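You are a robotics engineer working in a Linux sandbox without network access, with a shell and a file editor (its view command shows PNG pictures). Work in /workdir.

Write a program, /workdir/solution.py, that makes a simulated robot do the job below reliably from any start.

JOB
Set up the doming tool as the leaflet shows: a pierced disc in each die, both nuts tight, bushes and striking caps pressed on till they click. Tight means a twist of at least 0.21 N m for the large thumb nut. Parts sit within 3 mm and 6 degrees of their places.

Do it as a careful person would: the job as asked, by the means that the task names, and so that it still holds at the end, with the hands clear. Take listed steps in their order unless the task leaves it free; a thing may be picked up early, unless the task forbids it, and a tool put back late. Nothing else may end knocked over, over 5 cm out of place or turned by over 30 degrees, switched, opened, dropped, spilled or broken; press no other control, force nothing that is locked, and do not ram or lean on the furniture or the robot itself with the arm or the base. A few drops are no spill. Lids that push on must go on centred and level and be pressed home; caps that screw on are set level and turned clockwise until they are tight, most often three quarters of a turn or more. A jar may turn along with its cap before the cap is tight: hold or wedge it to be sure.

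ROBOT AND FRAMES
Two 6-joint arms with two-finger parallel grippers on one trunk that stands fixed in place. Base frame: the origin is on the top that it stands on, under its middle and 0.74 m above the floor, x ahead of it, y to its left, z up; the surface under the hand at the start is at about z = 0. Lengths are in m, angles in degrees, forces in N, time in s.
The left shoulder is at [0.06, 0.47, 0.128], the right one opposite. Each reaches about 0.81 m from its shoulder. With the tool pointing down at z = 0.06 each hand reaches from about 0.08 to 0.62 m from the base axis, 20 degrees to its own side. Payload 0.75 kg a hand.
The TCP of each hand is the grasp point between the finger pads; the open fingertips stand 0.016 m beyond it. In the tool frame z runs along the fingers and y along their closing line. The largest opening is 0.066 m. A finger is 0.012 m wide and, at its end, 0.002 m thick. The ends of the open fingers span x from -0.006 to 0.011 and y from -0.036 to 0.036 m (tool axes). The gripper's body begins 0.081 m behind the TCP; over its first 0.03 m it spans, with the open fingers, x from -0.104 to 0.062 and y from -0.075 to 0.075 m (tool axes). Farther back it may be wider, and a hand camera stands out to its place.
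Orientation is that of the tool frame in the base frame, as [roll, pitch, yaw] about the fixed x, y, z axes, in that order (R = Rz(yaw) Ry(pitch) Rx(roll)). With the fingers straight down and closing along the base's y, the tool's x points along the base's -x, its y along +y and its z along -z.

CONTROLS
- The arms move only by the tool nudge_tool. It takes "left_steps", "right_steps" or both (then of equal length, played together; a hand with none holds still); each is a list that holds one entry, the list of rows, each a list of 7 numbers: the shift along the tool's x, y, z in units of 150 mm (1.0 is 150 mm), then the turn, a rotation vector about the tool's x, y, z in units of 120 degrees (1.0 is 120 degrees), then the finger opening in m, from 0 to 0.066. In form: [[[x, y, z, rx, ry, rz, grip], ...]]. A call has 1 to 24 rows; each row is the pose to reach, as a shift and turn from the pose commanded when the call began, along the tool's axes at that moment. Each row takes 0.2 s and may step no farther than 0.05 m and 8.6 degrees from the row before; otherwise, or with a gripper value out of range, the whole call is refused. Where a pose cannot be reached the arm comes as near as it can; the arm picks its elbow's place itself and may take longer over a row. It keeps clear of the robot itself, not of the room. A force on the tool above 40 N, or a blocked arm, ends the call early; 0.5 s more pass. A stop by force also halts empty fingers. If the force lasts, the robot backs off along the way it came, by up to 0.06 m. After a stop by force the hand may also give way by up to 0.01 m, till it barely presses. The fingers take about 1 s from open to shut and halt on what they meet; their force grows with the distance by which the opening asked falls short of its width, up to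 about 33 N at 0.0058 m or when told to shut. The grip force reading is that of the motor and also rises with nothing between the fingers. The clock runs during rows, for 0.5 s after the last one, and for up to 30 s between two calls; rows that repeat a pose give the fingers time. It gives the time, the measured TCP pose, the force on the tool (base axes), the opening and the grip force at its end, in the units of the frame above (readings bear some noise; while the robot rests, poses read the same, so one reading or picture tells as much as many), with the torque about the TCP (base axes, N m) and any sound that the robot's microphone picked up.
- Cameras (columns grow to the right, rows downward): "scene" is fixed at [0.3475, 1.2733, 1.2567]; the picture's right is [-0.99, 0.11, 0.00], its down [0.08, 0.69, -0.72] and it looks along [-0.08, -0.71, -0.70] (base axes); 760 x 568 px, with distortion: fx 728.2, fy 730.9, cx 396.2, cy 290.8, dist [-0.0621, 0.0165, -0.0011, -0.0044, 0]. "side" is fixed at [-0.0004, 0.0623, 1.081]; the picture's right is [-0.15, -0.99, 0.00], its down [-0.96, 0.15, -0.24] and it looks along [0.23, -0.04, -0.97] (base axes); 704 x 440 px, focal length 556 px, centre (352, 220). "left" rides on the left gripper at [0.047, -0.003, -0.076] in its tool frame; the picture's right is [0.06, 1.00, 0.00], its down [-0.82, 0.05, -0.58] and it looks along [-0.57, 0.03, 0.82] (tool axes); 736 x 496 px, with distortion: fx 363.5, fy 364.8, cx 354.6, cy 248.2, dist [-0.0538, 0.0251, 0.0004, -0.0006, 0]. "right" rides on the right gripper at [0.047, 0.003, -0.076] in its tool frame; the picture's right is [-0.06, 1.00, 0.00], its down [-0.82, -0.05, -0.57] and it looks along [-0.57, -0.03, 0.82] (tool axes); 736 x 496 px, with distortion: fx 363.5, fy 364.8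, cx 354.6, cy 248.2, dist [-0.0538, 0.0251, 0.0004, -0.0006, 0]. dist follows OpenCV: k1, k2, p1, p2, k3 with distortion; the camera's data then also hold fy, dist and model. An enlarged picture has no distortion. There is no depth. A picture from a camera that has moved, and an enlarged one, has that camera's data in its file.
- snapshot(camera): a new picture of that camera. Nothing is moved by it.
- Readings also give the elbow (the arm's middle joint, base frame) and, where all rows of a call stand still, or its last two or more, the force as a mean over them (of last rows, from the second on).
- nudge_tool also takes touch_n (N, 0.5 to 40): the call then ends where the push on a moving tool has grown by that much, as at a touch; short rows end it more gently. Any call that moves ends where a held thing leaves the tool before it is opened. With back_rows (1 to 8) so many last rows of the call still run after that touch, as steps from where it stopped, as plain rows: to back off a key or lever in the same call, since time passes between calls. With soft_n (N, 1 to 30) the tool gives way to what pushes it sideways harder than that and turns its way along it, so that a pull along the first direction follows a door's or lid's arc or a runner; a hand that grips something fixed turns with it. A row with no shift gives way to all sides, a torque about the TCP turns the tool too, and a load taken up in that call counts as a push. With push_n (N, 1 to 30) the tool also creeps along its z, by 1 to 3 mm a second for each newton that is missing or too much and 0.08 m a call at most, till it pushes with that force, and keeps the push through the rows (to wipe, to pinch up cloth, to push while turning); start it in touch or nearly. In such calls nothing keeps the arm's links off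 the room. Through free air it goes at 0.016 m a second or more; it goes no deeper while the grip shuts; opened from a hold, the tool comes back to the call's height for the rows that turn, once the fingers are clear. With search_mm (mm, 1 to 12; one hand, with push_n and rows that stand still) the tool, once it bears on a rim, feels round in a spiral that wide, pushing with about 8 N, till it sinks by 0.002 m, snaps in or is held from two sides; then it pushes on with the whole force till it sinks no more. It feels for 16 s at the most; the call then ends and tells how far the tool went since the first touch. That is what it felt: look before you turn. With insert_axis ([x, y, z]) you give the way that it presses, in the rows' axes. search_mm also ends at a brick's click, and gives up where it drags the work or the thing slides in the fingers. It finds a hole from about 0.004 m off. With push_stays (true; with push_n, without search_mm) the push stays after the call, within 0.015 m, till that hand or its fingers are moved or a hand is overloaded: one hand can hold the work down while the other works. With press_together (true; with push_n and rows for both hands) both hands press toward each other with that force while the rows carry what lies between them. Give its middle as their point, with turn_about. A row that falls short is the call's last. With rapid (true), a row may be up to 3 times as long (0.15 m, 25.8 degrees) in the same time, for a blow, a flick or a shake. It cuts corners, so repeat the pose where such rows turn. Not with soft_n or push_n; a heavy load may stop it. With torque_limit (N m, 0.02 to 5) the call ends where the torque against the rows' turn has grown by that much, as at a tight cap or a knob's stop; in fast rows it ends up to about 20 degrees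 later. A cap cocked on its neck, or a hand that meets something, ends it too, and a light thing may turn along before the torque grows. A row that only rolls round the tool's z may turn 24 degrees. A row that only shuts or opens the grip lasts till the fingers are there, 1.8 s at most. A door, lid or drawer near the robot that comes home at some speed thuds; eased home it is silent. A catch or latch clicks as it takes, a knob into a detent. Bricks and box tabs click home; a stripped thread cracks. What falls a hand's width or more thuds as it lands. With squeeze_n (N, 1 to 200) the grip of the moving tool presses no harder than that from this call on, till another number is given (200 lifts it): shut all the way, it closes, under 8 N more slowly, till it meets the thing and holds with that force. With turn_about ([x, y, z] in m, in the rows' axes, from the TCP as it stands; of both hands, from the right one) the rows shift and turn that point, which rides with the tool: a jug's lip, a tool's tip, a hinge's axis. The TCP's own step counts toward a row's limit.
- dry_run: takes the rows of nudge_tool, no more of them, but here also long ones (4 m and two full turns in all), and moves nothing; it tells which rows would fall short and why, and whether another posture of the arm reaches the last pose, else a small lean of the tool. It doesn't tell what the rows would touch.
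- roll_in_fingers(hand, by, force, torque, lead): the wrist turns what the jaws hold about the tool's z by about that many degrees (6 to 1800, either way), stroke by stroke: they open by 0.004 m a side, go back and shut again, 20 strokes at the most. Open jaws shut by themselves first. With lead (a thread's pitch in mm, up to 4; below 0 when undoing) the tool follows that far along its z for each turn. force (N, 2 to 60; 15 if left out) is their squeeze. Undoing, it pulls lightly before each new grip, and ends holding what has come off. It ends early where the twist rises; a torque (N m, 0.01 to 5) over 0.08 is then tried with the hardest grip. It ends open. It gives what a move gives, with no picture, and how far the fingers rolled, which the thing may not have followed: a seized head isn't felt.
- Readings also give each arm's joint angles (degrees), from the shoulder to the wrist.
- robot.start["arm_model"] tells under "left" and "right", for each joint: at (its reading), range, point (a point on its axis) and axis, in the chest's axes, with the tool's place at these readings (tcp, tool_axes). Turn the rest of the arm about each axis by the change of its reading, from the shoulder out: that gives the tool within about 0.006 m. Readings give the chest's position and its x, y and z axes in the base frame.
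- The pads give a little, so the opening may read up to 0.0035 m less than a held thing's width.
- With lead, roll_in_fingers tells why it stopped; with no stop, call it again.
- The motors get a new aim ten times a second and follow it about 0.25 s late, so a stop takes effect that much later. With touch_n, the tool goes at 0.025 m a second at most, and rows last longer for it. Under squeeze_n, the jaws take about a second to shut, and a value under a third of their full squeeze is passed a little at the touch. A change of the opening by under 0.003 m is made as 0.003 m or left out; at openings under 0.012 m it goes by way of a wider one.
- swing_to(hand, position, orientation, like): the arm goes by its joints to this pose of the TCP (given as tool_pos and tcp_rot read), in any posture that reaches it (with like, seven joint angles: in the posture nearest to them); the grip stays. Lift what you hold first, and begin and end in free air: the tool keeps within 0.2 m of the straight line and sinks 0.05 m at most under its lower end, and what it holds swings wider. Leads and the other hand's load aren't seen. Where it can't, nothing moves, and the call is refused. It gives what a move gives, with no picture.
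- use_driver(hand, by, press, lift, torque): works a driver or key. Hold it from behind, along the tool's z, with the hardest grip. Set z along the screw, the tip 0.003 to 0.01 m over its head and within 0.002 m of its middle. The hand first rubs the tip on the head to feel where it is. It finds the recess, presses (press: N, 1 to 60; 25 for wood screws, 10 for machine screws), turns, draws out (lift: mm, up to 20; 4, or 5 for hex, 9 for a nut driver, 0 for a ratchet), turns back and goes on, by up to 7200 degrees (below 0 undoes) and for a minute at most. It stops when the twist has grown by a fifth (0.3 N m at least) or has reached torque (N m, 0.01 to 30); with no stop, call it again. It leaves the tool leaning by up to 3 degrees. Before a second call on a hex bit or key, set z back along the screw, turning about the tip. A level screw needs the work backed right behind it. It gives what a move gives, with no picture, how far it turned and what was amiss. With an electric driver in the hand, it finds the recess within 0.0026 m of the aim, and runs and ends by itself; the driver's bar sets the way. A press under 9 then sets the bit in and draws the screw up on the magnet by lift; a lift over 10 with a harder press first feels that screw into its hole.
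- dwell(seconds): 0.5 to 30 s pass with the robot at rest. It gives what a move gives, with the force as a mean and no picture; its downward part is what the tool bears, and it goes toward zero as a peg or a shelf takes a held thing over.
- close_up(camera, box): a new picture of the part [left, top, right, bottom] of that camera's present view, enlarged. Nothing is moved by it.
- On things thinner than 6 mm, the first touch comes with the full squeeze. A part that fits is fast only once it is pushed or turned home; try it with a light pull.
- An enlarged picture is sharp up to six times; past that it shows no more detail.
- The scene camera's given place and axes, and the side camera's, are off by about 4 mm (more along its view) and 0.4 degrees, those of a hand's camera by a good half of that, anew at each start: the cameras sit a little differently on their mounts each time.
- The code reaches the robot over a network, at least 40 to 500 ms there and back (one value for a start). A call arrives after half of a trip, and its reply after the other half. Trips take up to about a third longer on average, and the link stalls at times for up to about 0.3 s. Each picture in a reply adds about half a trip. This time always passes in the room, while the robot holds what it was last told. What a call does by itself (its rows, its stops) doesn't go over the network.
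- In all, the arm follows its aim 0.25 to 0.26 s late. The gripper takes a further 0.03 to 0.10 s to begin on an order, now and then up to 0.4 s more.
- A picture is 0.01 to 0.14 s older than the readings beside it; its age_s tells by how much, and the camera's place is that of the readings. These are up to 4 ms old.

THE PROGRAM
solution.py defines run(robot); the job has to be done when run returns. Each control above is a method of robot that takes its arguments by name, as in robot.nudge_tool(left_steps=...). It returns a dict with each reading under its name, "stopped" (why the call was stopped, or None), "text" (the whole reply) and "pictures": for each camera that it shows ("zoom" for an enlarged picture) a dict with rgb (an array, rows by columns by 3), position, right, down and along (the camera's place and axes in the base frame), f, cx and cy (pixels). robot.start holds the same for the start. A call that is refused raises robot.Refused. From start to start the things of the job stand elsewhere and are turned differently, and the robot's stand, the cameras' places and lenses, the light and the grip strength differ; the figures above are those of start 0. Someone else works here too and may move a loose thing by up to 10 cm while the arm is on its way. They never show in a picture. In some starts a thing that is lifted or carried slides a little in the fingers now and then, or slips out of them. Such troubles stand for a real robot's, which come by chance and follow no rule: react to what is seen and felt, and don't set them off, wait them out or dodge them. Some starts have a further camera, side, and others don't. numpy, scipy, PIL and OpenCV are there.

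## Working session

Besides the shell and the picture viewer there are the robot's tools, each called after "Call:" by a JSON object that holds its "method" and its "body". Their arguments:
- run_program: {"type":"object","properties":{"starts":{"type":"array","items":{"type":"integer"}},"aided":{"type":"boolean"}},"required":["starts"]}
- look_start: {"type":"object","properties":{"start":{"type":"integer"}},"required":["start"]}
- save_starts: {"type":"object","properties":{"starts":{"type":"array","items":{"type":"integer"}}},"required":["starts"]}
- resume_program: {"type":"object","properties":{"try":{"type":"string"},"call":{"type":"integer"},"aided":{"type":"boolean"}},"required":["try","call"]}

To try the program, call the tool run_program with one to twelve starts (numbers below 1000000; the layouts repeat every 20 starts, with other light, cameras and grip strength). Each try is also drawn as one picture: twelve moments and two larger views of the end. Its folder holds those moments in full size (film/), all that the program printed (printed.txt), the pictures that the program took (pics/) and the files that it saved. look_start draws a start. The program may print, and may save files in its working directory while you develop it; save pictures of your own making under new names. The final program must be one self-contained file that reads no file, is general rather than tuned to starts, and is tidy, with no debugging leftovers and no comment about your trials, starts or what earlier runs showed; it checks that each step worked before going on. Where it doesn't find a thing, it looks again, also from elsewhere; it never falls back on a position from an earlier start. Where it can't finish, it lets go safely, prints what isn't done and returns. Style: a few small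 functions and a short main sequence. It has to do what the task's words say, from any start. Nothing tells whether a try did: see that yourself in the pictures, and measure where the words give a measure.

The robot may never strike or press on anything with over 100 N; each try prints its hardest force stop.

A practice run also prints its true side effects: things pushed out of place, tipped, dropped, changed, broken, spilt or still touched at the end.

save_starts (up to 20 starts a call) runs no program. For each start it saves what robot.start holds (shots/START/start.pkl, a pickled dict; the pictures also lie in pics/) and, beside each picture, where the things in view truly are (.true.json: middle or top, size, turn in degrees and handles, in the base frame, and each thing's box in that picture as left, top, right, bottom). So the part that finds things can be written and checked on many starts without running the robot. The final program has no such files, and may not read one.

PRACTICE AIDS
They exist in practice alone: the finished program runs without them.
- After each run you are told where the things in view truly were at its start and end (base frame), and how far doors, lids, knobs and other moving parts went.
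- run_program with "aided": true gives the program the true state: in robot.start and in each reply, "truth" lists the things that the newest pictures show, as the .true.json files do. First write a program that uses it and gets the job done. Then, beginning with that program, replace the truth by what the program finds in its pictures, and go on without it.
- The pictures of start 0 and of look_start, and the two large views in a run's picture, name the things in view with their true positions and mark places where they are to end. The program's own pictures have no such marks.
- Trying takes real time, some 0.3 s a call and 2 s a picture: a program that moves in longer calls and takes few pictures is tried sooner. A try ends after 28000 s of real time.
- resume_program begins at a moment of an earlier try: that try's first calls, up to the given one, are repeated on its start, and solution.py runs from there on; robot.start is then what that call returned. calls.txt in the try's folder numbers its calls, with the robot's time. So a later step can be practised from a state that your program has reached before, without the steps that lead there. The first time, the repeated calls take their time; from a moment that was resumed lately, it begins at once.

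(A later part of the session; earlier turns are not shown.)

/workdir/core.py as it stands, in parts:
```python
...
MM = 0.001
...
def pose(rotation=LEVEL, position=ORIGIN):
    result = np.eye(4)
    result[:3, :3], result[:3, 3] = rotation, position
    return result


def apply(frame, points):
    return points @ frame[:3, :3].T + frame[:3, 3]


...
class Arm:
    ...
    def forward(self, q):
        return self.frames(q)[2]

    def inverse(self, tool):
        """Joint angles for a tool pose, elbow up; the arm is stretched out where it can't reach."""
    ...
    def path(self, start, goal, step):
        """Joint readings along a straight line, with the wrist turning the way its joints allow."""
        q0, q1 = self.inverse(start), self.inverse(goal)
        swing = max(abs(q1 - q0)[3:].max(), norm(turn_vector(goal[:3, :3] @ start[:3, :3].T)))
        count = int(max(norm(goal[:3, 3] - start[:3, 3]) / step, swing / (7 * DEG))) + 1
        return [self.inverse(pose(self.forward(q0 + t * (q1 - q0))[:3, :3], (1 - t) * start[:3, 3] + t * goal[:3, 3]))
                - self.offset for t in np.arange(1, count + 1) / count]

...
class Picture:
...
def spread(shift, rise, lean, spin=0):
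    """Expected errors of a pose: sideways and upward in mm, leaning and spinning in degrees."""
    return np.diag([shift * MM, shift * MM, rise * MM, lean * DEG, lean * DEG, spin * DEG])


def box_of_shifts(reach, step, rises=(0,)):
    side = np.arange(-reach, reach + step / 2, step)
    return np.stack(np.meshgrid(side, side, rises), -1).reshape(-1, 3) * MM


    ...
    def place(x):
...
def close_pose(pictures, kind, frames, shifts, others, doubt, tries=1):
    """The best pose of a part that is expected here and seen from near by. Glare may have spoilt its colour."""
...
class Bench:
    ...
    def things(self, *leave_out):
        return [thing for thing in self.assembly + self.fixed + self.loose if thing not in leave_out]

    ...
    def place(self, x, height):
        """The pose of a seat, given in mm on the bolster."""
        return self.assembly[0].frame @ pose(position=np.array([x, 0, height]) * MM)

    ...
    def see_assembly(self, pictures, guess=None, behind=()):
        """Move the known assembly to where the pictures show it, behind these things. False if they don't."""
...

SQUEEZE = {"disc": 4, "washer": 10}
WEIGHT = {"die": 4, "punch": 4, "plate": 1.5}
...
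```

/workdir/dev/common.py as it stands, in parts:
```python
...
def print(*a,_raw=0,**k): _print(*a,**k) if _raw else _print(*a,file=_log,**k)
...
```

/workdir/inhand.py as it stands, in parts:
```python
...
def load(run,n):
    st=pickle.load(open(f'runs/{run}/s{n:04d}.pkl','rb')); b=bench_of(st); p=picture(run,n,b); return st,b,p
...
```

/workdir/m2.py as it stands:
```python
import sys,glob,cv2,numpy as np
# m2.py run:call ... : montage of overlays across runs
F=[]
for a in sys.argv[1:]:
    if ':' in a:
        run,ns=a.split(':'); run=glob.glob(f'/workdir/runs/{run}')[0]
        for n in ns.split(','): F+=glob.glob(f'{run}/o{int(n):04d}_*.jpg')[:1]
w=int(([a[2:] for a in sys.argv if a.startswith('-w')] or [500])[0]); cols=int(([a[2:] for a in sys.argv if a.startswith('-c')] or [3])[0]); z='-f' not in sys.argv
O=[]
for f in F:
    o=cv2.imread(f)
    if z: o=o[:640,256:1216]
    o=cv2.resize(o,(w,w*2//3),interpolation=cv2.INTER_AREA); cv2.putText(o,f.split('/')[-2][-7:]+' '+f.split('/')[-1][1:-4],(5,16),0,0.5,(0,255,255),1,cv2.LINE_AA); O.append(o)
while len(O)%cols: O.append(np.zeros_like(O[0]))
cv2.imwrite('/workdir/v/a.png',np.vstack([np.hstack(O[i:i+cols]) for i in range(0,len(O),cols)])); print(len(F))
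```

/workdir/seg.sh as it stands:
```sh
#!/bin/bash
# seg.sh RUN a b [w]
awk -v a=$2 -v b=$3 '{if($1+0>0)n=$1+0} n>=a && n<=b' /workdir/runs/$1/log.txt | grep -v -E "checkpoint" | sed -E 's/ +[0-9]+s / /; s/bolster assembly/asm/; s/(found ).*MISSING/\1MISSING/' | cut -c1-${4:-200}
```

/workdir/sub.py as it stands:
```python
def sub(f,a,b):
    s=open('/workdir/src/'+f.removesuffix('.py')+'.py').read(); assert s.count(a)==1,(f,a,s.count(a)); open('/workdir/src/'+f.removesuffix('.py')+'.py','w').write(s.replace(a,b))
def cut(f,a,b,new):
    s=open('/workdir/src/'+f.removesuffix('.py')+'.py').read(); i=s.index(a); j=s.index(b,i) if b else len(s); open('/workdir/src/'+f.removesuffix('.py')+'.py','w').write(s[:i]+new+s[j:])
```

```bash
cd /workdir && cp old/src_c/20_arm.py src/20_arm.py && python3 - <<'E'
from sub import *
sub('80_handle','SQUEEZE = {"disc": 4, "washer": 10}','SQUEEZE = {"disc": 4}')
E
./seg.sh 040_start35 326 420 220; awk '$1>=352&&$1<=385' runs/040_start35/moves.txt | cut -c1-170
```

```text
 326 r asm [-0.1 0.2 0.2][-0.0 0.0 0.0] 0.77
 326 r washer seat [-0.1 0.2 0.5][0.2 -0.4 0.0] 1.22
 326 r  leg nut [249.1 123.4 17.1] lean 3 tool 18 pitch 20 cost 0.8 
 329 r nut check [0.4 1.3 0.6][1.2 -2.2 0.1] 1.05
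 333 r nut grip open 28.5 [0.8 0.4 19.5]
 337 r nut hand [-0.6 0.0 0.2][0.1 0.8 -0.0] 0.75 0.82 
 337 r asm [0.2 0.4 0.3][0.0 -0.0 -0.0] 0.63
 339 r nut hand [0.0 0.1 -0.3][0.0 -0.1 -0.0] 0.72 0.79 
 339 r asm [-0.2 0.2 0.2][0.0 -0.0 -0.1] 0.57
 346 r  lowered  [0.2 -0.5 10.4]1 [-0.4 -0.0 6.8]2 [-0.3 -0.8 3.0]2 [0.3 -0.2 2.1]4 [0.4 -0.3 0.5]10 [0.5 -0.2 0.6]6 28.5
 350 r asm [0.4 -0.2 0.2][0.0 0.0 -0.0] 0.62
 350 r nut seat [-0.0 -0.1 -0.1][0.0 -0.7 0.0] 0.92
 354 r nut check [-2.3 -2.1 -1.2][0.0 -0.1 0.0] 1.08
 363 r nut stroke [2.2 -2.0 19.6] 139 []
 367 r nut check [-0.3 -1.2 -1.1][0.0 -0.0 -0.0] 1.09
 372 r nut stroke [5.4 -10.3 20.1] 140 []
 376 r nut check [2.7 -3.2 -3.0][-0.0 0.0 0.0] 0.40
nut: it isn't on its post
 395 l asm [1.1 -6.2 -0.7][-0.0 -0.0 -1.0] 0.43
 395 l  found bus[322,-389,20]1.31 bus[346,-309,19]1.30 cap[237,-305,17]1.33 cap[237,-390,17]1.31 nut[263,204,17]1.17 pun[410,-303,45]1.39 pun[411,-389,45]1.32 nut[415,-55,81]T6:1.02 
 395 r  leg nut [415.4 -54.8 81.1] lean 6 tool 6 pitch 0 cost 0.2 
 401 r nut check [-4.6 3.6 2.7][0.4 0.9 0.1] 0.94
 405 r nut grip open 26.5 [1.6 0.7 15.2]
   STOP 407 nudge_tool stopped in row 2 (right hand): the force on the tool passed its limit  [0.4097, -0.0555, 0.0953] [6.1, 1.2, -12.7] [49.1, 40.0, 0.0, 54.7, 2.0, 84.0, 24.5]
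   STOP 409 nudge_tool stopped in row 3 (right hand): the force on the tool passed its limit  [0.4102, -0.0622, 0.0915] [-3.0, -4.1, -1.5] [48.8, 40.2, 0.0, 55.0, 1.5, 84.9, 26.6]
nut: stopped in row 3 (right hand): the force on the tool passed its limit at 40 N (the readings are from after the stop); the commanded pose is now the measured one
   STOP 411 nudge_tool stopped in row 5 (right hand): the force on the tool passed its limit  [0.4104, -0.0715, 0.0899] [-13.0, -14.3, -6.6] [48.5, 40.7, 0.0, 54.5, 0.6, 87.4, 26.7]
   STOP 413 nudge_tool stopped in row 3 (right hand): the force on the tool passed its limit  [0.4095, -0.0693, 0.0903] [7.9, 9.9, -0.8] [48.4, 41.4, 0.0, 53.1, 1.3, 88.5, 26.6]
   STOP 415 nudge_tool stopped in row 3 (right hand): the force on the tool passed its limit  [0.4101, -0.0709, 0.0905] [8.5, 8.8, -4.7] [48.3, 42.1, 0.0, 51.9, 1.3, 90.0, 26.5]
   STOP 417 nudge_tool stopped in row 5 (right hand): the force on the tool passed its limit  [0.4065, -0.0735, 0.0902] [-14.0, -15.8, -4.2] [48.6, 41.6, 0.0, 52.9, 0.6, 90.2, 26.8]
   STOP 419 nudge_tool stopped in row 4 (right hand): the force on the tool passed its limit  [0.4044, -0.0659, 0.0909] [-7.2, -6.8, -8.3] [49.0, 41.9, 0.0, 52.3, 1.5, 89.6, 27.1]
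nut: stopped in row 4 (right hand): the force on the tool passed its limit at 40 N (the readings are from after the stop); the commanded pose is now the measured one
   STOP 421 nudge_tool stopped in row 5 (right hand): the force on the tool passed its limit  [0.4055, -0.0787, 0.0898] [-13.3, -16.6, -8.0] [48.2, 43.2, 0.0, 50.3, 0.9, 94.1, 26.5]
   STOP 423 nudge_tool stopped in row 3 (right hand): the force on the tool passed its limit  [0.4033, -0.0715, 0.09] [4.7, 5.6, -3.1] [48.7, 44.3, 0.0, 48.3, 1.4, 94.8, 27.2]
   STOP 425 nudge_tool stopped in row 5 (right hand): the force on the tool passed its limit  [0.4021, -0.0756, 0.0897] [-14.0, -16.3, -5.6] [48.7, 43.0, 0.0, 50.7, 1.0, 93.6, 26.5]
   STOP 427 nudge_tool stopped in row 3 (right hand): the force on the tool passed its limit  [0.4007, -0.0698, 0.0899] [13.3, 16.2, 5.0] [48.9, 44.0, 0.0, 48.7, 1.8, 94.6, 26.8]
   STOP 429 nudge_tool stopped in row 5 (right hand): the force on the tool passed its limit  [0.4008, -0.0733, 0.0898] [-12.4, -15.2, -6.0] [48.9, 43.3, 0.0, 50.1, 1.1, 94.0, 26.8]
nut: stopped in row 5 (right hand): the force on the tool passed its limit at 40 N (the readings are from after the stop); the commanded pose is now the measured one
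   STOP 431 nudge_tool stopped in row 4 (right hand): the force on the tool passed its limit  [0.4023, -0.0791, 0.0898] [-5.8, -8.3, -10.2] [48.3, 45.5, 0.0, 46.4, 1.4, 98.5, 26.9]
   STOP 433 nudge_tool stopped in row 5 (right hand): the force on the tool passed its limit  [0.4007, -0.0808, 0.0895] [-12.6, -16.0, -6.6] [48.6, 44.7, 0.0, 47.9, 0.6, 97.7, 26.1]
   STOP 435 nudge_tool stopped in row 3 (right hand): the force on the tool passed its limit  [0.3997, -0.0751, 0.0896] [13.5, 18.1, 4.8] [48.7, 46.0, 0.0, 45.4, 1.5, 99.0, 26.4]
   STOP 437 nudge_tool stopped in row 5 (right hand): the force on the tool passed its limit  [0.4004, -0.0816, 0.0895] [-14.2, -17.0, -4.8] [48.4, 44.9, 0.0, 47.5, 0.8, 98.3, 26.3]
   STOP 439 nudge_tool stopped in row 3 (right hand): the force on the tool passed its limit  [0.3997, -0.0769, 0.0897] [8.1, 9.0, -0.9] [48.7, 45.7, 0.0, 46.1, 1.3, 98.9, 26.3]
nut: stopped in row 3 (right hand): the force on the tool passed its limit at 40 N (the readings are from after the stop); the commanded pose is now the measured one
   STOP 441 nudge_tool stopped in row 4 (right hand): the force on the tool passed its limit  [0.4011, -0.0829, 0.0899] [5.0, 2.9, -3.6] [48.0, 47.8, 0.0, 42.5, 1.8, 103.2, 26.1]
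   STOP 443 nudge_tool stopped in row 5 (right hand): the force on the tool passed its limit  [0.4003, -0.085, 0.0895] [-15.9, -18.7, -7.3] [48.2, 47.4, 0.0, 43.4, 1.0, 102.9, 25.6]
   STOP 445 nudge_tool stopped in row 3 (right hand): the force on the tool passed its limit  [0.3991, -0.0778, 0.0897] [6.2, 7.5, 0.1] [48.7, 49.1, 0.0, 40.1, 1.4, 104.5, 26.0]
   STOP 447 nudge_tool stopped in row 5 (right hand): the force on the tool passed its limit  [0.3995, -0.0836, 0.0897] [-13.9, -16.9, -6.2] [48.3, 47.5, 0.0, 43.0, 1.2, 103.1, 25.8]
   STOP 449 nudge_tool stopped in row 3 (right hand): the force on the tool passed its limit  [0.3979, -0.0758, 0.0896] [15.6, 18.5, 5.7] [48.7, 49.1, 0.0, 40.1, 1.7, 104.3, 25.9]
nut: stopped in row 3 (right hand): the force on the tool passed its limit at 40 N (the readings are from after the stop); the commanded pose is now the measured one
   STOP 451 nudge_tool stopped in row 4 (right hand): the force on the tool passed its limit  [0.3998, -0.0847, 0.09] [-15.4, -20.0, -9.8] [48.0, 52.1, 0.0, 35.0, 1.7, 110.2, 25.7]
   STOP 453 nudge_tool stopped in row 4 (right hand): the force on the tool passed its limit  [0.3981, -0.0757, 0.09] [1.9, 1.6, -5.1] [48.6, 53.7, 0.0, 31.9, 2.3, 111.0, 25.5]
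   STOP 455 nudge_tool stopped in row 4 (right hand): the force on the tool passed its limit  [0.398, -0.081, 0.0897] [-15.8, -18.1, -6.4] [48.4, 52.5, 0.0, 34.2, 1.8, 110.4, 25.2]
   STOP 457 nudge_tool stopped in row 3 (right hand): the force on the tool passed its limit  [0.3981, -0.0811, 0.0897] [-15.0, -17.4, -6.7] [48.3, 52.1, 0.0, 34.9, 2.0, 109.8, 25.8]
   STOP 459 nudge_tool stopped in row 4 (right hand): the force on the tool passed its limit  [0.3979, -0.082, 0.0897] [-16.7, -18.0, -7.3] [48.3, 51.0, 0.0, 37.0, 1.8, 108.3, 25.0]
nut: stopped in row 4 (right hand): the force on the tool passed its limit at 40 N (the readings are from after the stop); the commanded pose is now the measured one
   STOP 461 nudge_tool stopped in row 3 (right hand): the force on the tool passed its limit  [0.3981, -0.0828, 0.0899] [16.8, 18.0, 3.9] [48.0, 52.8, 0.0, 33.8, 2.3, 111.0, 24.8]
   STOP 463 nudge_tool stopped in row 4 (right hand): the force on the tool passed its limit  [0.3986, -0.0888, 0.0906] [-2.2, -5.1, -12.3] [47.6, 53.3, 0.0, 33.0, 2.1, 112.9, 24.5]
   STOP 465 nudge_tool stopped in row 5 (right hand): the force on the tool passed its limit  [0.3959, -0.0884, 0.0902] [-13.1, -18.2, -14.5] [48.3, 52.9, 0.0, 33.8, 1.0, 112.7, 24.1]
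   STOP 467 nudge_tool stopped in row 3 (right hand): the force on the tool passed its limit  [0.3954, -0.0843, 0.091] [13.8, 15.0, -1.0] [48.2, 54.6, 0.0, 30.6, 2.2, 114.4, 25.2]
   STOP 469 nudge_tool stopped in row 3 (right hand): the force on the tool passed its limit  [0.3955, -0.0856, 0.0909] [-14.7, -16.1, -6.3] [48.3, 54.1, 0.0, 31.4, 1.7, 114.0, 24.8]
nut: stopped in row 3 (right hand): the force on the tool passed its limit at 40 N (the readings are from after the stop); the commanded pose is now the measured one
   STOP 471 nudge_tool stopped in row 3 (right hand): the force on the tool passed its limit  [0.3975, -0.092, 0.0914] [4.9, 4.4, -9.2] [47.7, 55.3, 0.0, 29.4, 1.4, 116.6, 24.8]
   STOP 473 nudge_tool stopped in row 5 (right hand): the force on the tool passed its limit  [0.3899, -0.0904, 0.0906] [-13.6, -17.7, -9.6] [48.6, 55.0, 0.0, 30.4, 1.2, 117.0, 23.6]
   STOP 475 nudge_tool stopped in row 4 (right hand): the force on the tool passed its limit  [0.3907, -0.0918, 0.0916] [10.9, 9.6, -7.4] [48.3, 56.0, 0.0, 28.6, 1.6, 118.5, 24.8]
   STOP 477 nudge_tool stopped in row 5 (right hand): the force on the tool passed its limit  [0.3874, -0.0913, 0.0903] [-12.4, -15.3, -3.7] [48.6, 55.1, 0.0, 30.4, 1.6, 117.6, 23.5]
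   STOP 479 nudge_tool stopped in row 3 (right hand): the force on the tool passed its limit  [0.3866, -0.0862, 0.0905] [14.8, 19.0, 4.7] [48.9, 56.2, 0.0, 28.3, 1.9, 118.2, 24.4]
nut: stopped in row 3 (right hand): the force on the tool passed its limit at 40 N (the readings are from after the stop); the commanded pose is now the measured one
   STOP 481 nudge_tool stopped in row 5 (right hand): the force on the tool passed its limit  [0.3885, -0.1011, 0.0908] [-14.0, -17.7, -8.7] [47.8, 55.8, 0.0, 29.8, 1.5, 120.2, 23.4]
   STOP 483 nudge_tool stopped in row 3 (right hand): the force on the tool passed its limit  [0.3883, -0.0989, 0.0909] [5.9, 6.9, 1.4] [47.9, 56.8, 0.0, 27.8, 1.7, 121.1, 24.2]
   STOP 485 nudge_tool stopped in row 3 (right hand): the force on the tool passed its limit  [0.3881, -0.0991, 0.0909] [-6.1, -6.2, -3.1] [48.0, 55.7, 0.0, 29.9, 1.6, 119.7, 23.9]
   STOP 487 nudge_tool stopped in row 5 (right hand): the force on the tool passed its limit  [0.3857, -0.1001, 0.0906] [-13.4, -16.5, -5.4] [48.1, 54.9, 0.0, 31.4, 1.5, 119.2, 22.8]
   STOP 489 nudge_tool stopped in row 5 (right hand): the force on the tool passed its limit  [0.3821, -0.0948, 0.0908] [-15.1, -18.3, -6.0] [48.9, 54.6, 0.0, 31.8, 1.4, 118.4, 23.5]
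nut: stopped in row 5 (right hand): the force on the tool passed its limit at 40 N (the readings are from after the stop); the commanded pose is now the measured one
   STOP 491 nudge_tool stopped in row 5 (right hand): the force on the tool passed its limit  [0.3728, -0.1051, 0.1012] [-19.1, -19.0, 3.5] [49.0, 53.2, 0.0, 33.5, 1.2, 121.6, 22.9]
nut: it has slipped out
352 1 [0.4003, -0.0397, 0.1364] [-177.2, 2.4, 6.6] [-14.4, -15.7, -5.0] [50.3, 43.4, 0.0, 40.8, 3.6, 95.6, -135.9] 0.0433
353 2 [0.3986, -0.0381, 0.1215] [-177.5, 2.7, 7.1] [3.3, 4.3, 4.2] [50.6, 43.6, 0.0, 43.3, 3.6, 93.4, -136.3] 0.0433
355 6 [0.3974, -0.0392, 0.1071] [-178.0, 2.9, 7.0] [13.6, 16.0, 3.2] [50.7, 43.4, 0.0, 46.3, 3.4, 91.0, -136.3] 0.0433
356 2 [0.3964, -0.0408, 0.1026] [-178.3, 3.2, 7.0] [10.5, 12.6, 0.7] [50.7, 43.3, 0.0, 47.3, 3.4, 90.5, -136.3] 0.0433
357 2 [0.3965, -0.0403, 0.1026] [-178.2, 3.1, 7.0] [12.2, 14.3, 2.0] [50.7, 43.3, 0.0, 47.4, 3.4, 90.3, -136.3] 0.0433
358 2 [0.3954, -0.0395, 0.1019] [-178.1, 3.2, 7.1] [11.8, 14.1, 1.7] [50.7, 43.3, 0.0, 47.5, 3.6, 90.1, -136.4] 0.0433
359 2 [0.3955, -0.0398, 0.1017] [-178.1, 3.2, 7.2] [9.1, 10.5, 2.3] [50.7, 43.3, 0.0, 47.6, 3.5, 90.1, -136.5] 0.0433
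360 1 [0.3955, -0.0395, 0.1017] [-178.1, 3.1, 7.4] [9.0, 11.9, 0.8] [50.8, 43.2, 0.0, 47.6, 3.4, 90.0, -136.7] 0.0285
361 4 [0.3954, -0.0395, 0.1016] [-178.3, 2.9, 7.5] [0.9, 1.9, -0.1] [50.9, 43.2, 0.0, 47.7, 3.2, 90.0, -136.7] 0.0285
362 24 [0.3997, -0.0422, 0.1007] [-177.4, -1.3, 91.3] [2.2, 0.5, 1.0] [50.5, 43.1, 0.0, 48.0, 2.9, 89.5, 139.1] 0.0285
363 4 [0.3997, -0.0422, 0.1008] [-177.3, -1.4, 91.0] [-5.2, -8.3, -3.5] [50.5, 43.1, 0.0, 48.0, 2.9, 89.5, 139.3] 0.0285
364 1 [0.3977, -0.0419, 0.1003] [-176.9, -1.2, 91.0] [7.2, 7.6, -0.6] [50.6, 43.1, 0.0, 48.1, 3.2, 89.8, 139.5] 0.0433
365 3 [0.3983, -0.0397, 0.1124] [-177.4, -1.9, 91.0] [-1.4, -2.6, -6.5] [50.6, 43.0, 0.0, 46.1, 3.3, 91.1, 139.6] 0.0433
366 13 [0.3989, -0.0382, 0.1167] [-177.0, 1.6, 10.5] [7.6, 8.9, -0.4] [50.7, 42.5, 0.0, 46.2, 3.3, 90.6, -139.8] 0.0433
368 5 [0.3962, -0.0416, 0.0999] [-177.9, 2.5, 10.8] [14.3, 17.1, 2.1] [50.7, 42.5, 0.0, 49.3, 3.2, 88.7, -140.2] 0.0433
369 1 [0.3938, -0.0409, 0.1001] [-178.1, 2.7, 11.1] [-2.8, -3.6, -1.4] [50.9, 42.5, 0.0, 49.3, 3.2, 89.0, -140.2] 0.0285
370 4 [0.3938, -0.0409, 0.1001] [-178.1, 2.7, 11.1] [-2.2, -2.4, -1.7] [50.9, 42.5, 0.0, 49.3, 3.2, 89.0, -140.2] 0.0285
371 24 [0.4027, -0.0516, 0.1002] [-176.9, -0.7, 90.4] [9.3, 6.1, 1.6] [49.7, 42.4, 0.0, 49.5, 2.8, 89.6, 139.1] 0.0281
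372 4 [0.4027, -0.0516, 0.1002] [-176.9, -0.6, 90.0] [12.9, 10.1, 2.3] [49.7, 42.4, 0.0, 49.5, 2.8, 89.6, 139.5] 0.0281
373 1 [0.3949, -0.0425, 0.1002] [-177.1, -1.3, 91.1] [9.5, 10.9, 1.0] [50.8, 42.4, 0.0, 49.5, 3.1, 89.0, 139.5] 0.0433
374 3 [0.3959, -0.0411, 0.1144] [-177.4, -2.1, 91.1] [-0.2, 0.5, -6.3] [50.7, 42.0, 0.0, 47.5, 3.3, 90.6, 139.5] 0.0433
375 13 [0.3982, -0.042, 0.1197] [-176.9, 1.9, 10.1] [2.2, 3.1, -2.7] [50.4, 41.6, 0.0, 47.3, 3.6, 90.6, -139.7] 0.0433
377 2 [0.3983, -0.042, 0.12] [-176.9, 1.9, 10.4] [2.7, 5.3, -2.7] [50.4, 41.6, 0.0, 47.2, 3.6, 90.6, -140.0] 0.0433
378 1 [0.3987, -0.0421, 0.1201] [-176.9, 1.8, 10.4] [1.0, 1.2, -2.1] [50.4, 41.5, 0.0, 47.2, 3.5, 90.6, -140.0] 0.055
379 4 [0.3978, -0.0427, 0.1662] [-176.8, 1.9, 10.8] [-13.6, -15.6, -6.3] [50.3, 43.1, 0.0, 35.5, 3.7, 100.8, -139.8] 0.055
380 24 [0.3103, -0.422, 0.2074] [177.2, 2.3, -135.9] [7.6, 1.1, 2.9] [8.1, -19.8, 0.0, 114.3, 3.6, 85.3, -36.4] 0.055
381 8 [0.2858, -0.5527, 0.22] [176.5, 1.0, 175.6] [-5.7, 2.8, -6.0] [-23.1, -22.3, 0.0, 114.0, 3.6, 88.5, -18.9] 0.055
382 2 [0.2853, -0.5506, 0.2199] [176.5, 0.6, 175.6] [4.9, -4.4, 3.0] [-22.6, -22.4, 0.0, 114.0, 3.5, 88.9, -18.3] 0.055
383 19 [0.1991, -0.0111, 0.2284] [176.4, -7.4, -179.8] [1.2, -2.4, 3.5] [71.5, 40.9, 0.0, 27.5, 6.7, 117.2, 74.2] 0.0659
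384 2 [0.2028, -0.0075, 0.2235] [175.2, -7.7, -179.1] [5.9, -18.5, 6.8] [71.0, 40.6, 0.0, 29.1, 6.6, 117.1, 74.2] 0.0659
```

```bash
cd /workdir && cat > t13.py <<'E'
import re,glob,sys,numpy as np
from scipy.spatial.transform import Rotation as Ro
np.set_printoptions(precision=1,suppress=True,linewidth=220)
ALL=[]
for d in sorted(sum((glob.glob('runs/'+p) for p in sys.argv[1].split(',')),[])):
    M={}
    for l in open(d+'/moves.txt'):
        a=[np.array(eval(x)) for x in re.findall(r'\[[^\]]*\]',l)]; M[int(l.split()[0])]=(a[0]*1000,Ro.from_euler('xyz',a[1],degrees=True).as_matrix(),a[3][6],float(l.split()[-1])*1000)
    out=[];last=0
    for l in open(d+'/log.txt'):
        if ' stroke ' in l:
            n=int(l.split()[0]); k=max(k for k in M if k<=n and k-1 in M and M[k][2]-M[k-1][2]>20) if any(k in M and k-1 in M and M[k][2]-M[k-1][2]>20 for k in range(n-5,n+1)) else None
            if not k or M[k][2]-M[k-1][2]<200: continue
            (p0,R0,_,o0),(p1,R1,_,o1)=M[k-1],M[k]
            A=(R0-R1)[:2,:2]; b=(p1+R1[:,2]*10-p0-R0[:,2]*10)[:2]
            e=np.linalg.solve(A,b); slip=R0.T@(M[k-1][0]-M[k-3][0])
            if n-last>25: out.append('|')
            last=n; out.append('%.1f,%.1f(%.1f)'%(*e,-slip[0])); ALL.append((*e,-slip[0]))
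    print(d[5:8],d[14:],' '.join(out))
A=np.array(ALL); print(A.mean(0),A.std(0),np.corrcoef(A.T)[0,2])
E
python3 t13.py '040_*,035_*'
```

```text
035 10 | 3.4,-0.6(-0.2) 2.8,-0.1(-1.0) 2.9,-0.2(-1.6) 4.1,-0.7(-0.0) 2.8,-0.9(-1.0) 3.0,-1.5(0.2) 2.7,-1.4(-0.6) 2.4,-1.4(-0.6) | 3.8,-0.0(-0.1) 2.6,-0.4(-0.5) 4.0,-0.5(0.5) 3.4,-0.2(-0.5) 4.7,0.9(0.9) 3.8,-0.0(0.1) 3.2,-0.5(-0.1) 2.3,-0.7(0.0)
035 11 | 4.0,-0.2(-0.2) 2.8,-1.2(0.3) 3.1,-1.0(0.0) 3.6,-1.6(1.0) 2.4,-0.8(-0.4) 3.0,-1.2(-0.0) 4.7,-1.2(1.1) 3.3,-1.3(-0.0)
035 3 | 1.1,-0.2(-0.0) 1.2,-0.6(0.3) 2.3,0.3(0.3) 2.4,0.0(0.8) 2.3,-0.4(0.6) 2.9,0.0(0.9) 2.4,-0.7(0.7) 0.4,-1.1(0.6) | 2.9,0.3(0.7) 1.7,0.2(-0.3) 2.9,-0.0(0.5) 1.4,-1.0(0.4) 1.3,-0.7(0.4) 1.3,-1.0(0.2) 3.7,-0.5(1.5) 2.7,-0.7(1.4)
035 4 | 3.4,-0.1(-0.2) 3.9,-1.4(0.5) 1.8,-1.6(-1.3) 3.1,-1.1(0.5) 2.9,-1.0(-0.7) 2.9,-1.2(-0.1) 3.7,-1.4(0.5) 2.5,-0.2(-2.1) | 3.9,-0.3(-0.1) 3.0,-1.5(0.2) 3.1,-1.7(0.1) 2.9,-1.3(-0.3) 3.2,-1.3(0.6) 3.0,-1.3(-0.2) 4.0,-0.5(-0.1) 1.4,-1.8(-0.5)
035 6 | 0.5,0.0(-0.7) 1.1,-0.1(0.7) 1.9,0.1(1.0) 1.7,-0.3(0.5) 1.7,-0.2(0.7) 1.7,-0.1(-0.4) 0.3,-0.2(-0.2) 1.1,-0.8(0.4)
035 7 | -0.0,-0.2(-0.9) 2.6,-0.0(-0.4) 3.4,0.1(0.1) 2.7,-0.1(-0.2) 2.9,-0.7(0.2) 3.4,-0.1(0.1) 3.2,-0.3(0.5) 2.1,-0.3(-0.5)
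035 8 | 4.7,1.5(0.2) 3.1,-0.7(0.6) 3.0,-0.7(-0.2) 2.0,-0.7(-0.8) 2.8,-1.3(0.3) 4.2,-0.6(-0.1) 3.8,-0.4(-1.0) 2.8,-1.5(0.5)
035 9 
040 29 
040 32 | -0.2,0.0(-1.0) 0.1,0.1(-0.4) 1.5,-0.1(-0.3) 1.2,0.0(-0.0) 0.7,0.2(-0.3) 1.4,0.1(0.3) 0.8,-0.0(-0.3) -0.0,0.0(-0.7)
040 34 
040 35 | 3.8,-0.6(0.1) 10.8,2.2(2.2)
040 36 | 2.5,-0.6(0.7) 3.4,-0.4(0.0) 2.3,-0.9(-0.1) 2.4,-0.8(0.0) 4.2,-0.7(1.2) 1.2,-0.7(-0.4) 2.4,-0.2(-0.5) 1.5,-1.6(-0.1)
040 37 | 1.2,0.0(-0.1) 1.6,-0.0(0.5) 1.3,-0.2(0.1) 0.9,-0.1(-0.0) 0.8,-0.0(0.4) -0.3,-0.2(-0.5) 1.7,-0.1(1.0) 0.7,-0.0(0.2) | 1.3,-0.1(-0.4) 0.5,-0.2(-0.3) 2.0,-0.2(0.9) 2.0,-0.2(1.2) 1.1,-0.2(0.1) 0.5,-0.0(0.0) 1.8,0.1(0.5) 1.1,-0.2(0.7)
040 38 | 1.2,0.2(-0.2) 1.2,-0.6(1.1) 0.4,-0.1(-0.1) 1.1,0.2(0.5)
040 39 
[ 2.4 -0.5  0.1] [1.4 0.6 0.6] 0.3140132497380524
```

```bash
cd /workdir && cat > t14.py <<'E'
from inhand import *
from scipy.spatial.transform import Rotation as Ro
ALL=[]
for d in sorted(sum((glob.glob('runs/'+p) for p in sys.argv[1].split(',')),[])):
    run=os.path.basename(d); M={}; out=[]
    for l in open(d+'/moves.txt'):
        a=[np.array(eval(x)) for x in re.findall(r'\[[^\]]*\]',l)]; M[int(l.split()[0])]=(pose(Ro.from_euler('xyz',a[1],degrees=True).as_matrix(),a[0]),a[3][6])
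    c=0
    for l in open(d+'/log.txt'):
        if ' nut check ' in l: nc=int(l.split()[0])
        if ' stroke ' in l:
            n=int(l.split()[0]); ks=[k for k in range(nc+1,n+1) if k in M and k-1 in M and M[k][1]-M[k-1][1]>8]
            if not ks or M[ks[-1]][1]-M[ks[0]-1][1]<200: continue
            c+=1
            if c%3!=1: continue
            st,b,p=load(run,nc); arm=b.arm
            T0,T1=[arm.forward(arm.inverse(M[k][0])+arm.offset) for k in (ks[0]-1,ks[-1])]
            e=np.linalg.solve((T0-T1)[:2,:2],(apply(T1,0.01*Z)-apply(T0,0.01*Z))[:2]); true=apply(T0,np.r_[e,0.01])
            nut=b.assembly[-1]; x=98*np.sign(apply(inv(b.assembly[0].frame),nut.middle)[0])
            seen=close_pose([p],"nut",[nut.frame],box_of_shifts(3,1,np.arange(-3,2)),b.things(nut),spread(1,2,0.5))
            b.assembly.remove(nut); ok=b.see_assembly([p],behind=[nut]); post=b.place(x,0)[:3,3]
            f=lambda q:((q-true)*[1,1,0])@T0[:3,:2]/MM
            ALL.append(np.r_[f(seen.frame[:3,3]),f(post)]); out.append('%.1f/%.1f%s'%(ALL[-1][0],ALL[-1][2],'' if ok else '!'))
    print(run,' '.join(out),flush=True)
A=np.array(ALL); print(A.mean(0).round(2),A.std(0).round(2),np.corrcoef(A.T)[0,2],((A[:,0]+A[:,2])/2).std())
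E
python3 t14.py '040_*,035_*'
```

```text
035_start10 -1.8/-0.1 -1.8/-0.3 -1.0/0.8 -1.4/-1.2 -0.9/-0.2 0.1/1.0
035_start11 -2.0/-1.2 -0.7/0.4 -1.4/-0.2
035_start3 0.7/1.3 0.2/2.2 0.6/0.4 -0.4/-0.3 0.3/0.2 1.0/1.2
035_start4 -1.8/-1.1 -1.3/-0.5 -1.3/-0.4 -1.1/-0.7 -0.7/-0.4 -0.3/0.2
035_start6 0.7/0.5 0.8/0.9 1.0/0.9
035_start7 -1.1/-0.6 -0.8/-0.4 -0.8/-0.6
035_start8 -2.6/-2.1 -1.2/-0.1 -1.6/-0.6
035_start9 
040_start29 
040_start32 0.1/-0.4 -0.4/-0.3 0.2/-0.4
040_start34 
040_start35 -1.9/-0.7
040_start36 -1.2/-1.2 -0.9/-0.7 -1.5/-1.4
040_start37 0.2/0.1 0.4/0.2 0.4/0.2 0.2/0.2 0.6/0.9 0.7/0.6
040_start38 0.1/0.4 0.2/-0.6!
040_start39 
[-0.52 -0.12 -0.08 -0.14] [0.94 1.14 0.8  1.2 ] 0.7492864914559613 0.8145469934499455
```

```bash
cd /workdir && cat runs/040_*/log.txt runs/035_*/log.txt | grep " assembly " | awk '{printf "%.2f\n", int($NF*20)/20}' | sort | uniq -c | tr '\n' ';'; echo; grep " assembly " runs/040_*/log.txt runs/035_*/log.txt | awk '$NF<0.5' | grep -v "040_start3[589]" | cut -c6-120 | head -40; cat rp.py; grep " assembly " runs/040_start3[89]/log.txt | awk '$NF<0.5' | wc -l
```

```text
      1 0.20;      8 0.40;      9 0.45;     32 0.50;     99 0.55;    181 0.60;    249 0.65;    238 0.70;    108 0.75;     19 0.80;
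040_start29/log.txt: 239  402s r bolster assembly [4.4 2.9 -0.0][-0.0 -0.0 -0.2] 0.40
040_start32/log.txt: 202  344s r bolster assembly [1.0 4.9 0.0][-0.0 -0.0 -0.0] 0.42
040_start36/log.txt: 113  196s l bolster assembly [-0.1 -0.3 -0.1][-0.0 0.0 0.1] 0.49
040_start36/log.txt: 204  322s r bolster assembly [4.5 -0.4 -0.2][-0.0 0.0 -0.3] 0.41
035_start11/log.txt: 650 1343s r bolster assembly [-0.3 -2.5 -0.5][-0.0 0.0 0.1] 0.45
035_start3/log.txt:  46   95s l bolster assembly [0.1 0.0 0.1][-0.0 0.0 0.1] 0.49
035_start3/log.txt:  64  120s l bolster assembly [-0.7 1.2 0.6][-0.0 0.0 0.1] 0.49
035_start3/log.txt:  66  122s l bolster assembly [-0.2 -0.1 0.1][-0.0 0.0 -0.1] 0.49
035_start4/log.txt:  73  142s l bolster assembly [0.5 -0.0 -0.0][0.0 -0.0 0.0] 0.41
035_start6/log.txt: 338  679s r bolster assembly [4.7 -2.7 0.0][-0.0 0.0 0.2] 0.43
035_start8/log.txt: 493  816s r bolster assembly [0.7 -1.6 -0.0][-0.0 0.0 -0.6] 0.40
035_start8/log.txt: 648 1037s l bolster assembly [1.0 -2.2 0.4][-0.0 -0.0 0.0] 0.45
035_start8/log.txt: 650 1039s l bolster assembly [-0.8 0.8 0.4][-0.0 -0.0 0.1] 0.46
from core import *
import pickle,glob,json,re,os
from devlib import crop,tiles,dots,draw,KIND
def bench_of(st):
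    b=Bench.__new__(Bench); b.arms=[]; b.held=b.grasp=None; b.tried=[]
    for d in st['arms']: a=Arm.__new__(Arm); a.__dict__=dict(d); b.arms.append(a)
    b.arm=b.arms[st['active']]
    for k in('fixed','loose','assembly'): setattr(b,k,[Thing(*t) for t in st[k]])
    if st.get('held'): b.held,b.grasp=Thing(*st['held']),st['grasp']
    return b
def snaps(run):
    calls=[int(l.split()[0]) for l in open(f'/workdir/runs/{run}/calls.txt') if 'snapshot' in l]
    F=[f for f in sorted(glob.glob(f'/workdir/runs/{run}/pics/*.png'),key=lambda f:int(os.path.basename(f).split('_')[0])) if not os.path.basename(f).startswith('000_')]
    return dict(zip(calls[len(calls)-len(F):],F))
def picture(run,n,b,opening=None):
    f=snaps(run)[n]; d=json.load(open(f[:-3]+'json')); d['rgb']=cv2.imread(f)[...,::-1].copy()
    a=b.arms['right' in os.path.basename(f)]
    if opening: a.opening=opening
    p=Picture(a,d); p.rgb=d['rgb']; a.joints=p.joints; b.arm=a; return p
def ck(run,n):
    f=[f for f in sorted(glob.glob(f'/workdir/runs/{run}/ck*.pkl')) if int(f[-8:-4])<=n][-1]
    return bench_of(pickle.load(open(f,'rb')))
def rectify(p,frame,half=0.026,size=380,z=0.0009):
    g=np.stack(np.meshgrid(np.linspace(-half,half,size),np.linspace(half,-half,size),[z]),-1)[:,:,0]
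    uv=p.pixels(apply(inv(p.camera)@frame,g)).astype(np.float32)
    return cv2.remap(p.rgb,uv,None,cv2.INTER_CUBIC)
1
```

```bash
cd /workdir && ./seg.sh 040_start29 236 275 150 | head -14; echo; ./seg.sh 040_start32 200 216 150| head; echo; ./seg.sh 040_start36 202 230 150 | head -12; python3 m2.py 040_start29:239 040_start32:202 040_start36:204 035_start8:493 -c2 -w900 -f
```

```text
 239 r asm [4.4 2.9 -0.0][-0.0 -0.0 -0.2] 0.40
 239 r plate seat [0.3 0.1 -0.7][-0.2 -0.4 -0.2] 1.29
 239 l  leg washer [230.7 301.6 20.9] lean 0 tool 0 pitch 0 cost 0.0 
 244 l washer check [0.2 0.0 1.1][-0.6 -0.7 -0.0] 1.00
 248 l washer grip open 23.1 [3.3 -2.2 10.9]
 252 l washer hand [0.2 -0.1 0.3][-0.0 0.3 -0.0] 0.60 0.68 
 252 l asm [1.3 0.1 -0.6][-0.0 0.0 -0.2] 0.62
 254 l washer hand [0.2 0.0 0.2][-0.0 0.2 -0.0] 0.61 0.75 
 254 l asm [-0.1 0.1 -0.2][-0.0 0.0 -0.2] 0.63
 259 l  lowered  [0.1 0.1 16.1]2 [-0.0 0.4 12.4]3 [-0.0 0.4 9.6]4 [-0.1 0.2 -0.1]4 23.1
 263 l asm [0.5 0.3 0.3][-0.0 0.0 0.0] 0.56
 263 l washer seat [-0.1 0.3 1.4][-0.1 -0.3 0.0] 1.01
 263 l  leg washer [229.7 416.7 21.6] lean 0 tool 0 pitch 0 cost 0.0 
 266 l washer check [-0.1 -0.2 0.6][-0.2 0.0 0.0] 1.01

 202 r asm [1.0 4.9 0.0][-0.0 -0.0 -0.0] 0.42
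 202 r plate seat [-1.0 -5.0 0.5][-0.4 0.6 0.2] 1.27
 208 r asm [-1.0 -5.3 0.1][-0.0 0.0 -0.0] 0.53
 208 r plate seat [-0.8 -0.6 -0.0][0.3 0.1 0.2] 1.09
 208 l  leg washer [234.1 150.3 21.6] lean 0 tool 0 pitch 0 cost 0.0 
 213 l washer check [0.8 -0.3 0.8][-0.3 -0.2 0.0] 1.09

 204 r asm [4.5 -0.4 -0.2][-0.0 0.0 -0.3] 0.41
 204 r plate seat [-0.5 -0.2 1.4][0.2 0.8 0.2] 1.31
 204 l  leg washer [279.8 266.1 21.2] lean 0 tool 0 pitch 0 cost 0.1 
 209 l washer check [-0.5 0.4 0.7][0.1 0.2 0.0] 1.08
 213 l washer grip open 23.2 [2.9 -1.8 9.8]
 217 l washer hand [-0.8 -0.2 -0.2][-0.0 0.1 -0.0] 0.74 0.77 
 217 l asm [-1.0 1.1 -0.2][-0.0 -0.0 -0.1] 0.61
 219 l washer hand [-1.1 0.2 0.3][-0.0 0.2 0.0] 0.76 0.77 
 219 l asm [-0.3 0.2 0.3][-0.0 -0.0 0.1] 0.67
 223 l  lowered  [-0.2 -0.4 18.4]0 [-0.3 -0.4 13.8]2 [0.3 -0.3 9.6]3 [0.4 -0.3 -0.6]4 22.9
 227 l asm [-0.1 0.1 0.1][-0.0 -0.0 -0.1] 0.70
 227 l washer seat [0.2 -0.1 0.6][0.2 -0.9 0.0] 1.01
4
```

View /workdir/v/a.png

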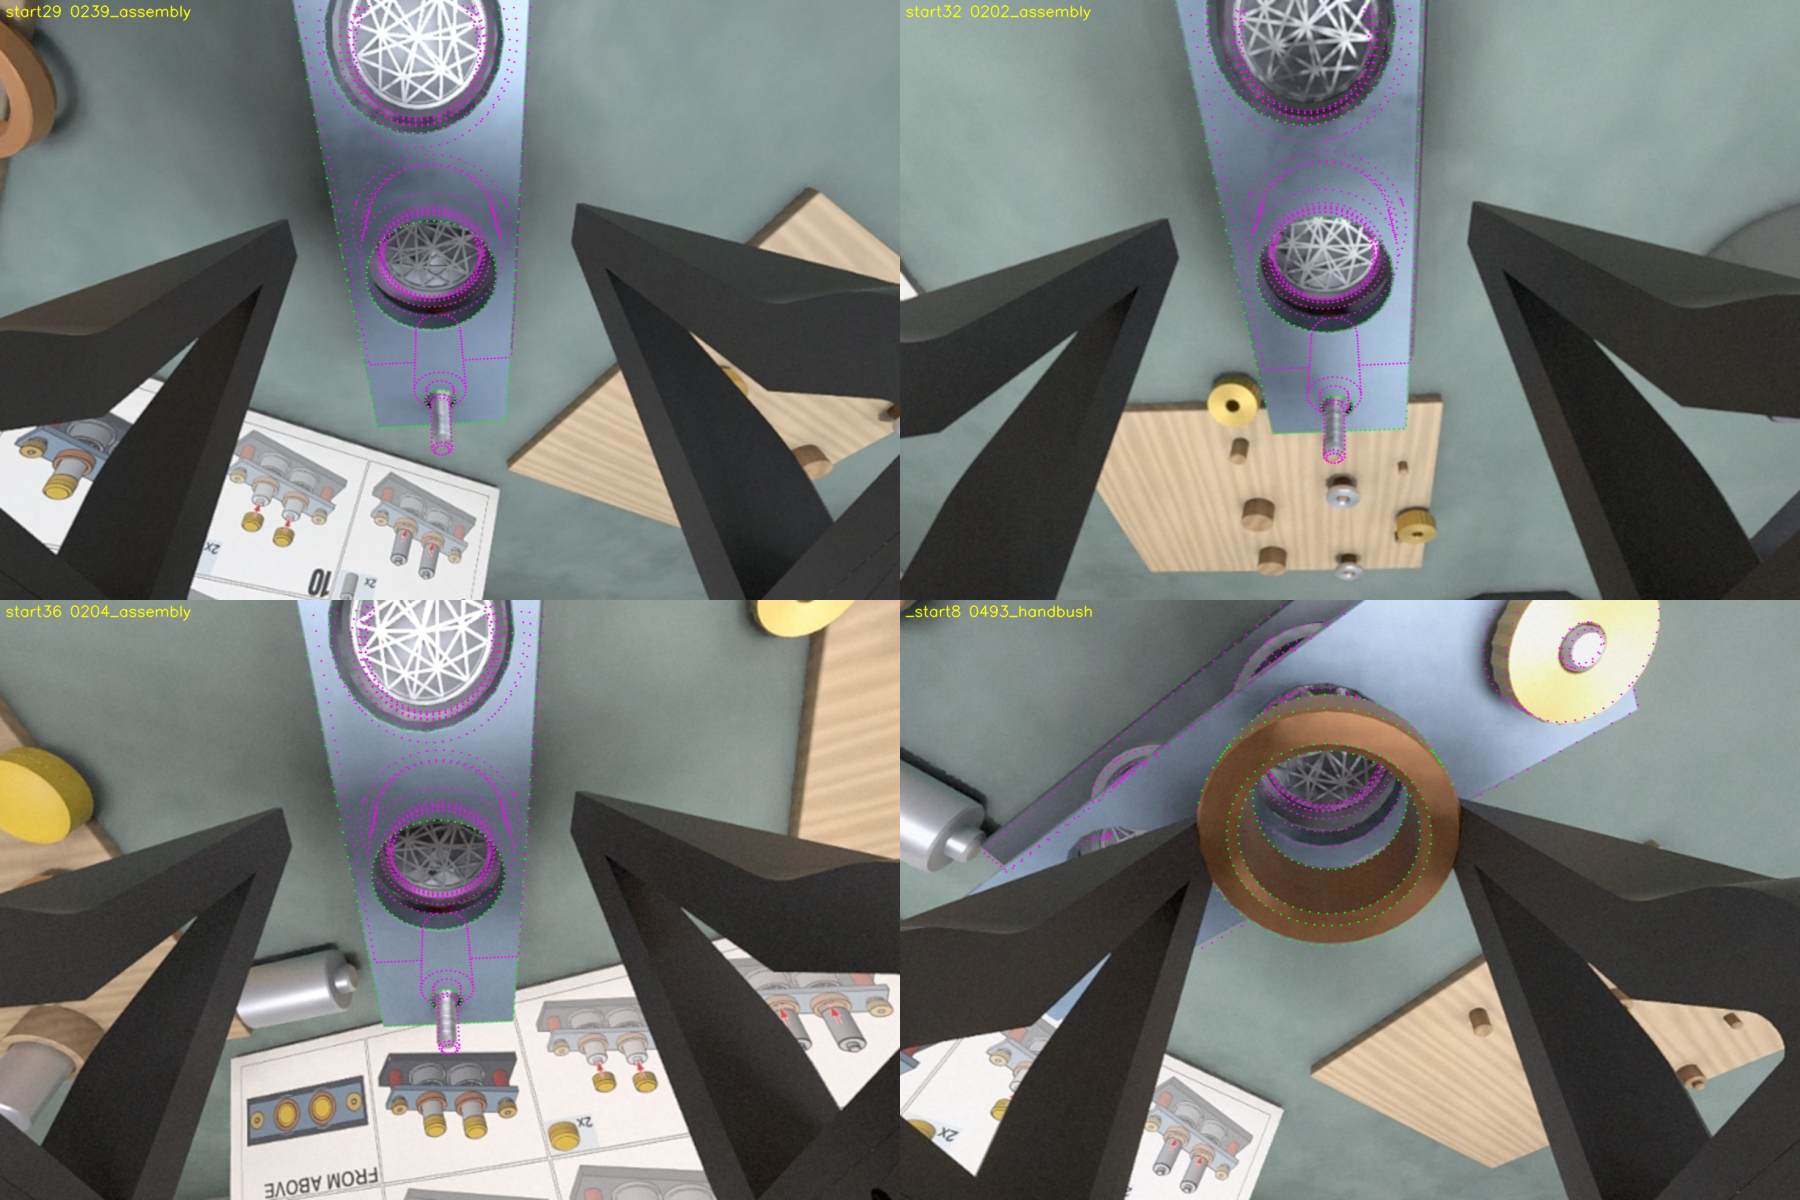

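```bash
cd /workdir && grep "STOP" runs/03[0-9]_*/log.txt runs/040_*/log.txt | grep -v "040_start35" | grep force | sed -E 's/nudge_tool stopped in //; s/: the force on the tool passed its limit//; s/runs.//; s/.log.txt: +STOP//' | cut -c1-170 | head -40
```

```text
030_start0 672 row 4 (left hand) at 40 N (the readings are from after the 
030_start0 673 row 4 (left hand) at 40 N (the readings are from after the 
031_start0 673 row 4 (left hand) a [0.4057, -0.0793, 0.0465] [1.5, -1.6, -0.9] [48.6, 56.0, 0.0, 41.8, 34.9, 65.6, -56.0]
031_start0 675 row 4 (left hand) a [0.3959, -0.0668, 0.0542] [1.8, -2.1, -1.3] [48.3, 55.4, 0.0, 40.8, 33.9, 71.7, -52.3]
031_start0 677 row 5 (left hand) a [0.3884, -0.0541, 0.0832] [1.3, -1.3, -0.5] [48.1, 54.1, 0.0, 37.0, 32.5, 80.0, -47.0]
035_start4 45 row 5 (right hand)  [0.4073, 0.0648, 0.0917] [-11.1, -15.7, -7.5] [56.0, 56.6, 0.0, 25.9, 3.2, 80.9, -2.2]
035_start4 47 row 3 (right hand)  [0.409, 0.06, 0.0853] [-12.2, -16.5, -8.2] [55.7, 55.9, 0.0, 28.4, 3.0, 80.1, -2.8]
035_start7 611 row 4 (left hand) a [0.4186, -0.1082, 0.0758] [1.4, -1.5, -1.1] [52.0, 55.1, 0.0, 38.0, 25.6, 58.2, 137.8]
035_start7 613 row 4 (left hand) a [0.4235, -0.1026, 0.0743] [2.6, -2.4, -1.0] [51.4, 54.8, 0.0, 38.8, 25.4, 58.2, 137.7]
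039_start7 120 row 5 (left hand) a [0.2728, -0.0083, 0.0663] [3.8, -7.3, 3.3] [62.9, 36.3, 0.0, 67.3, 8.4, 75.0, 137.0]
```

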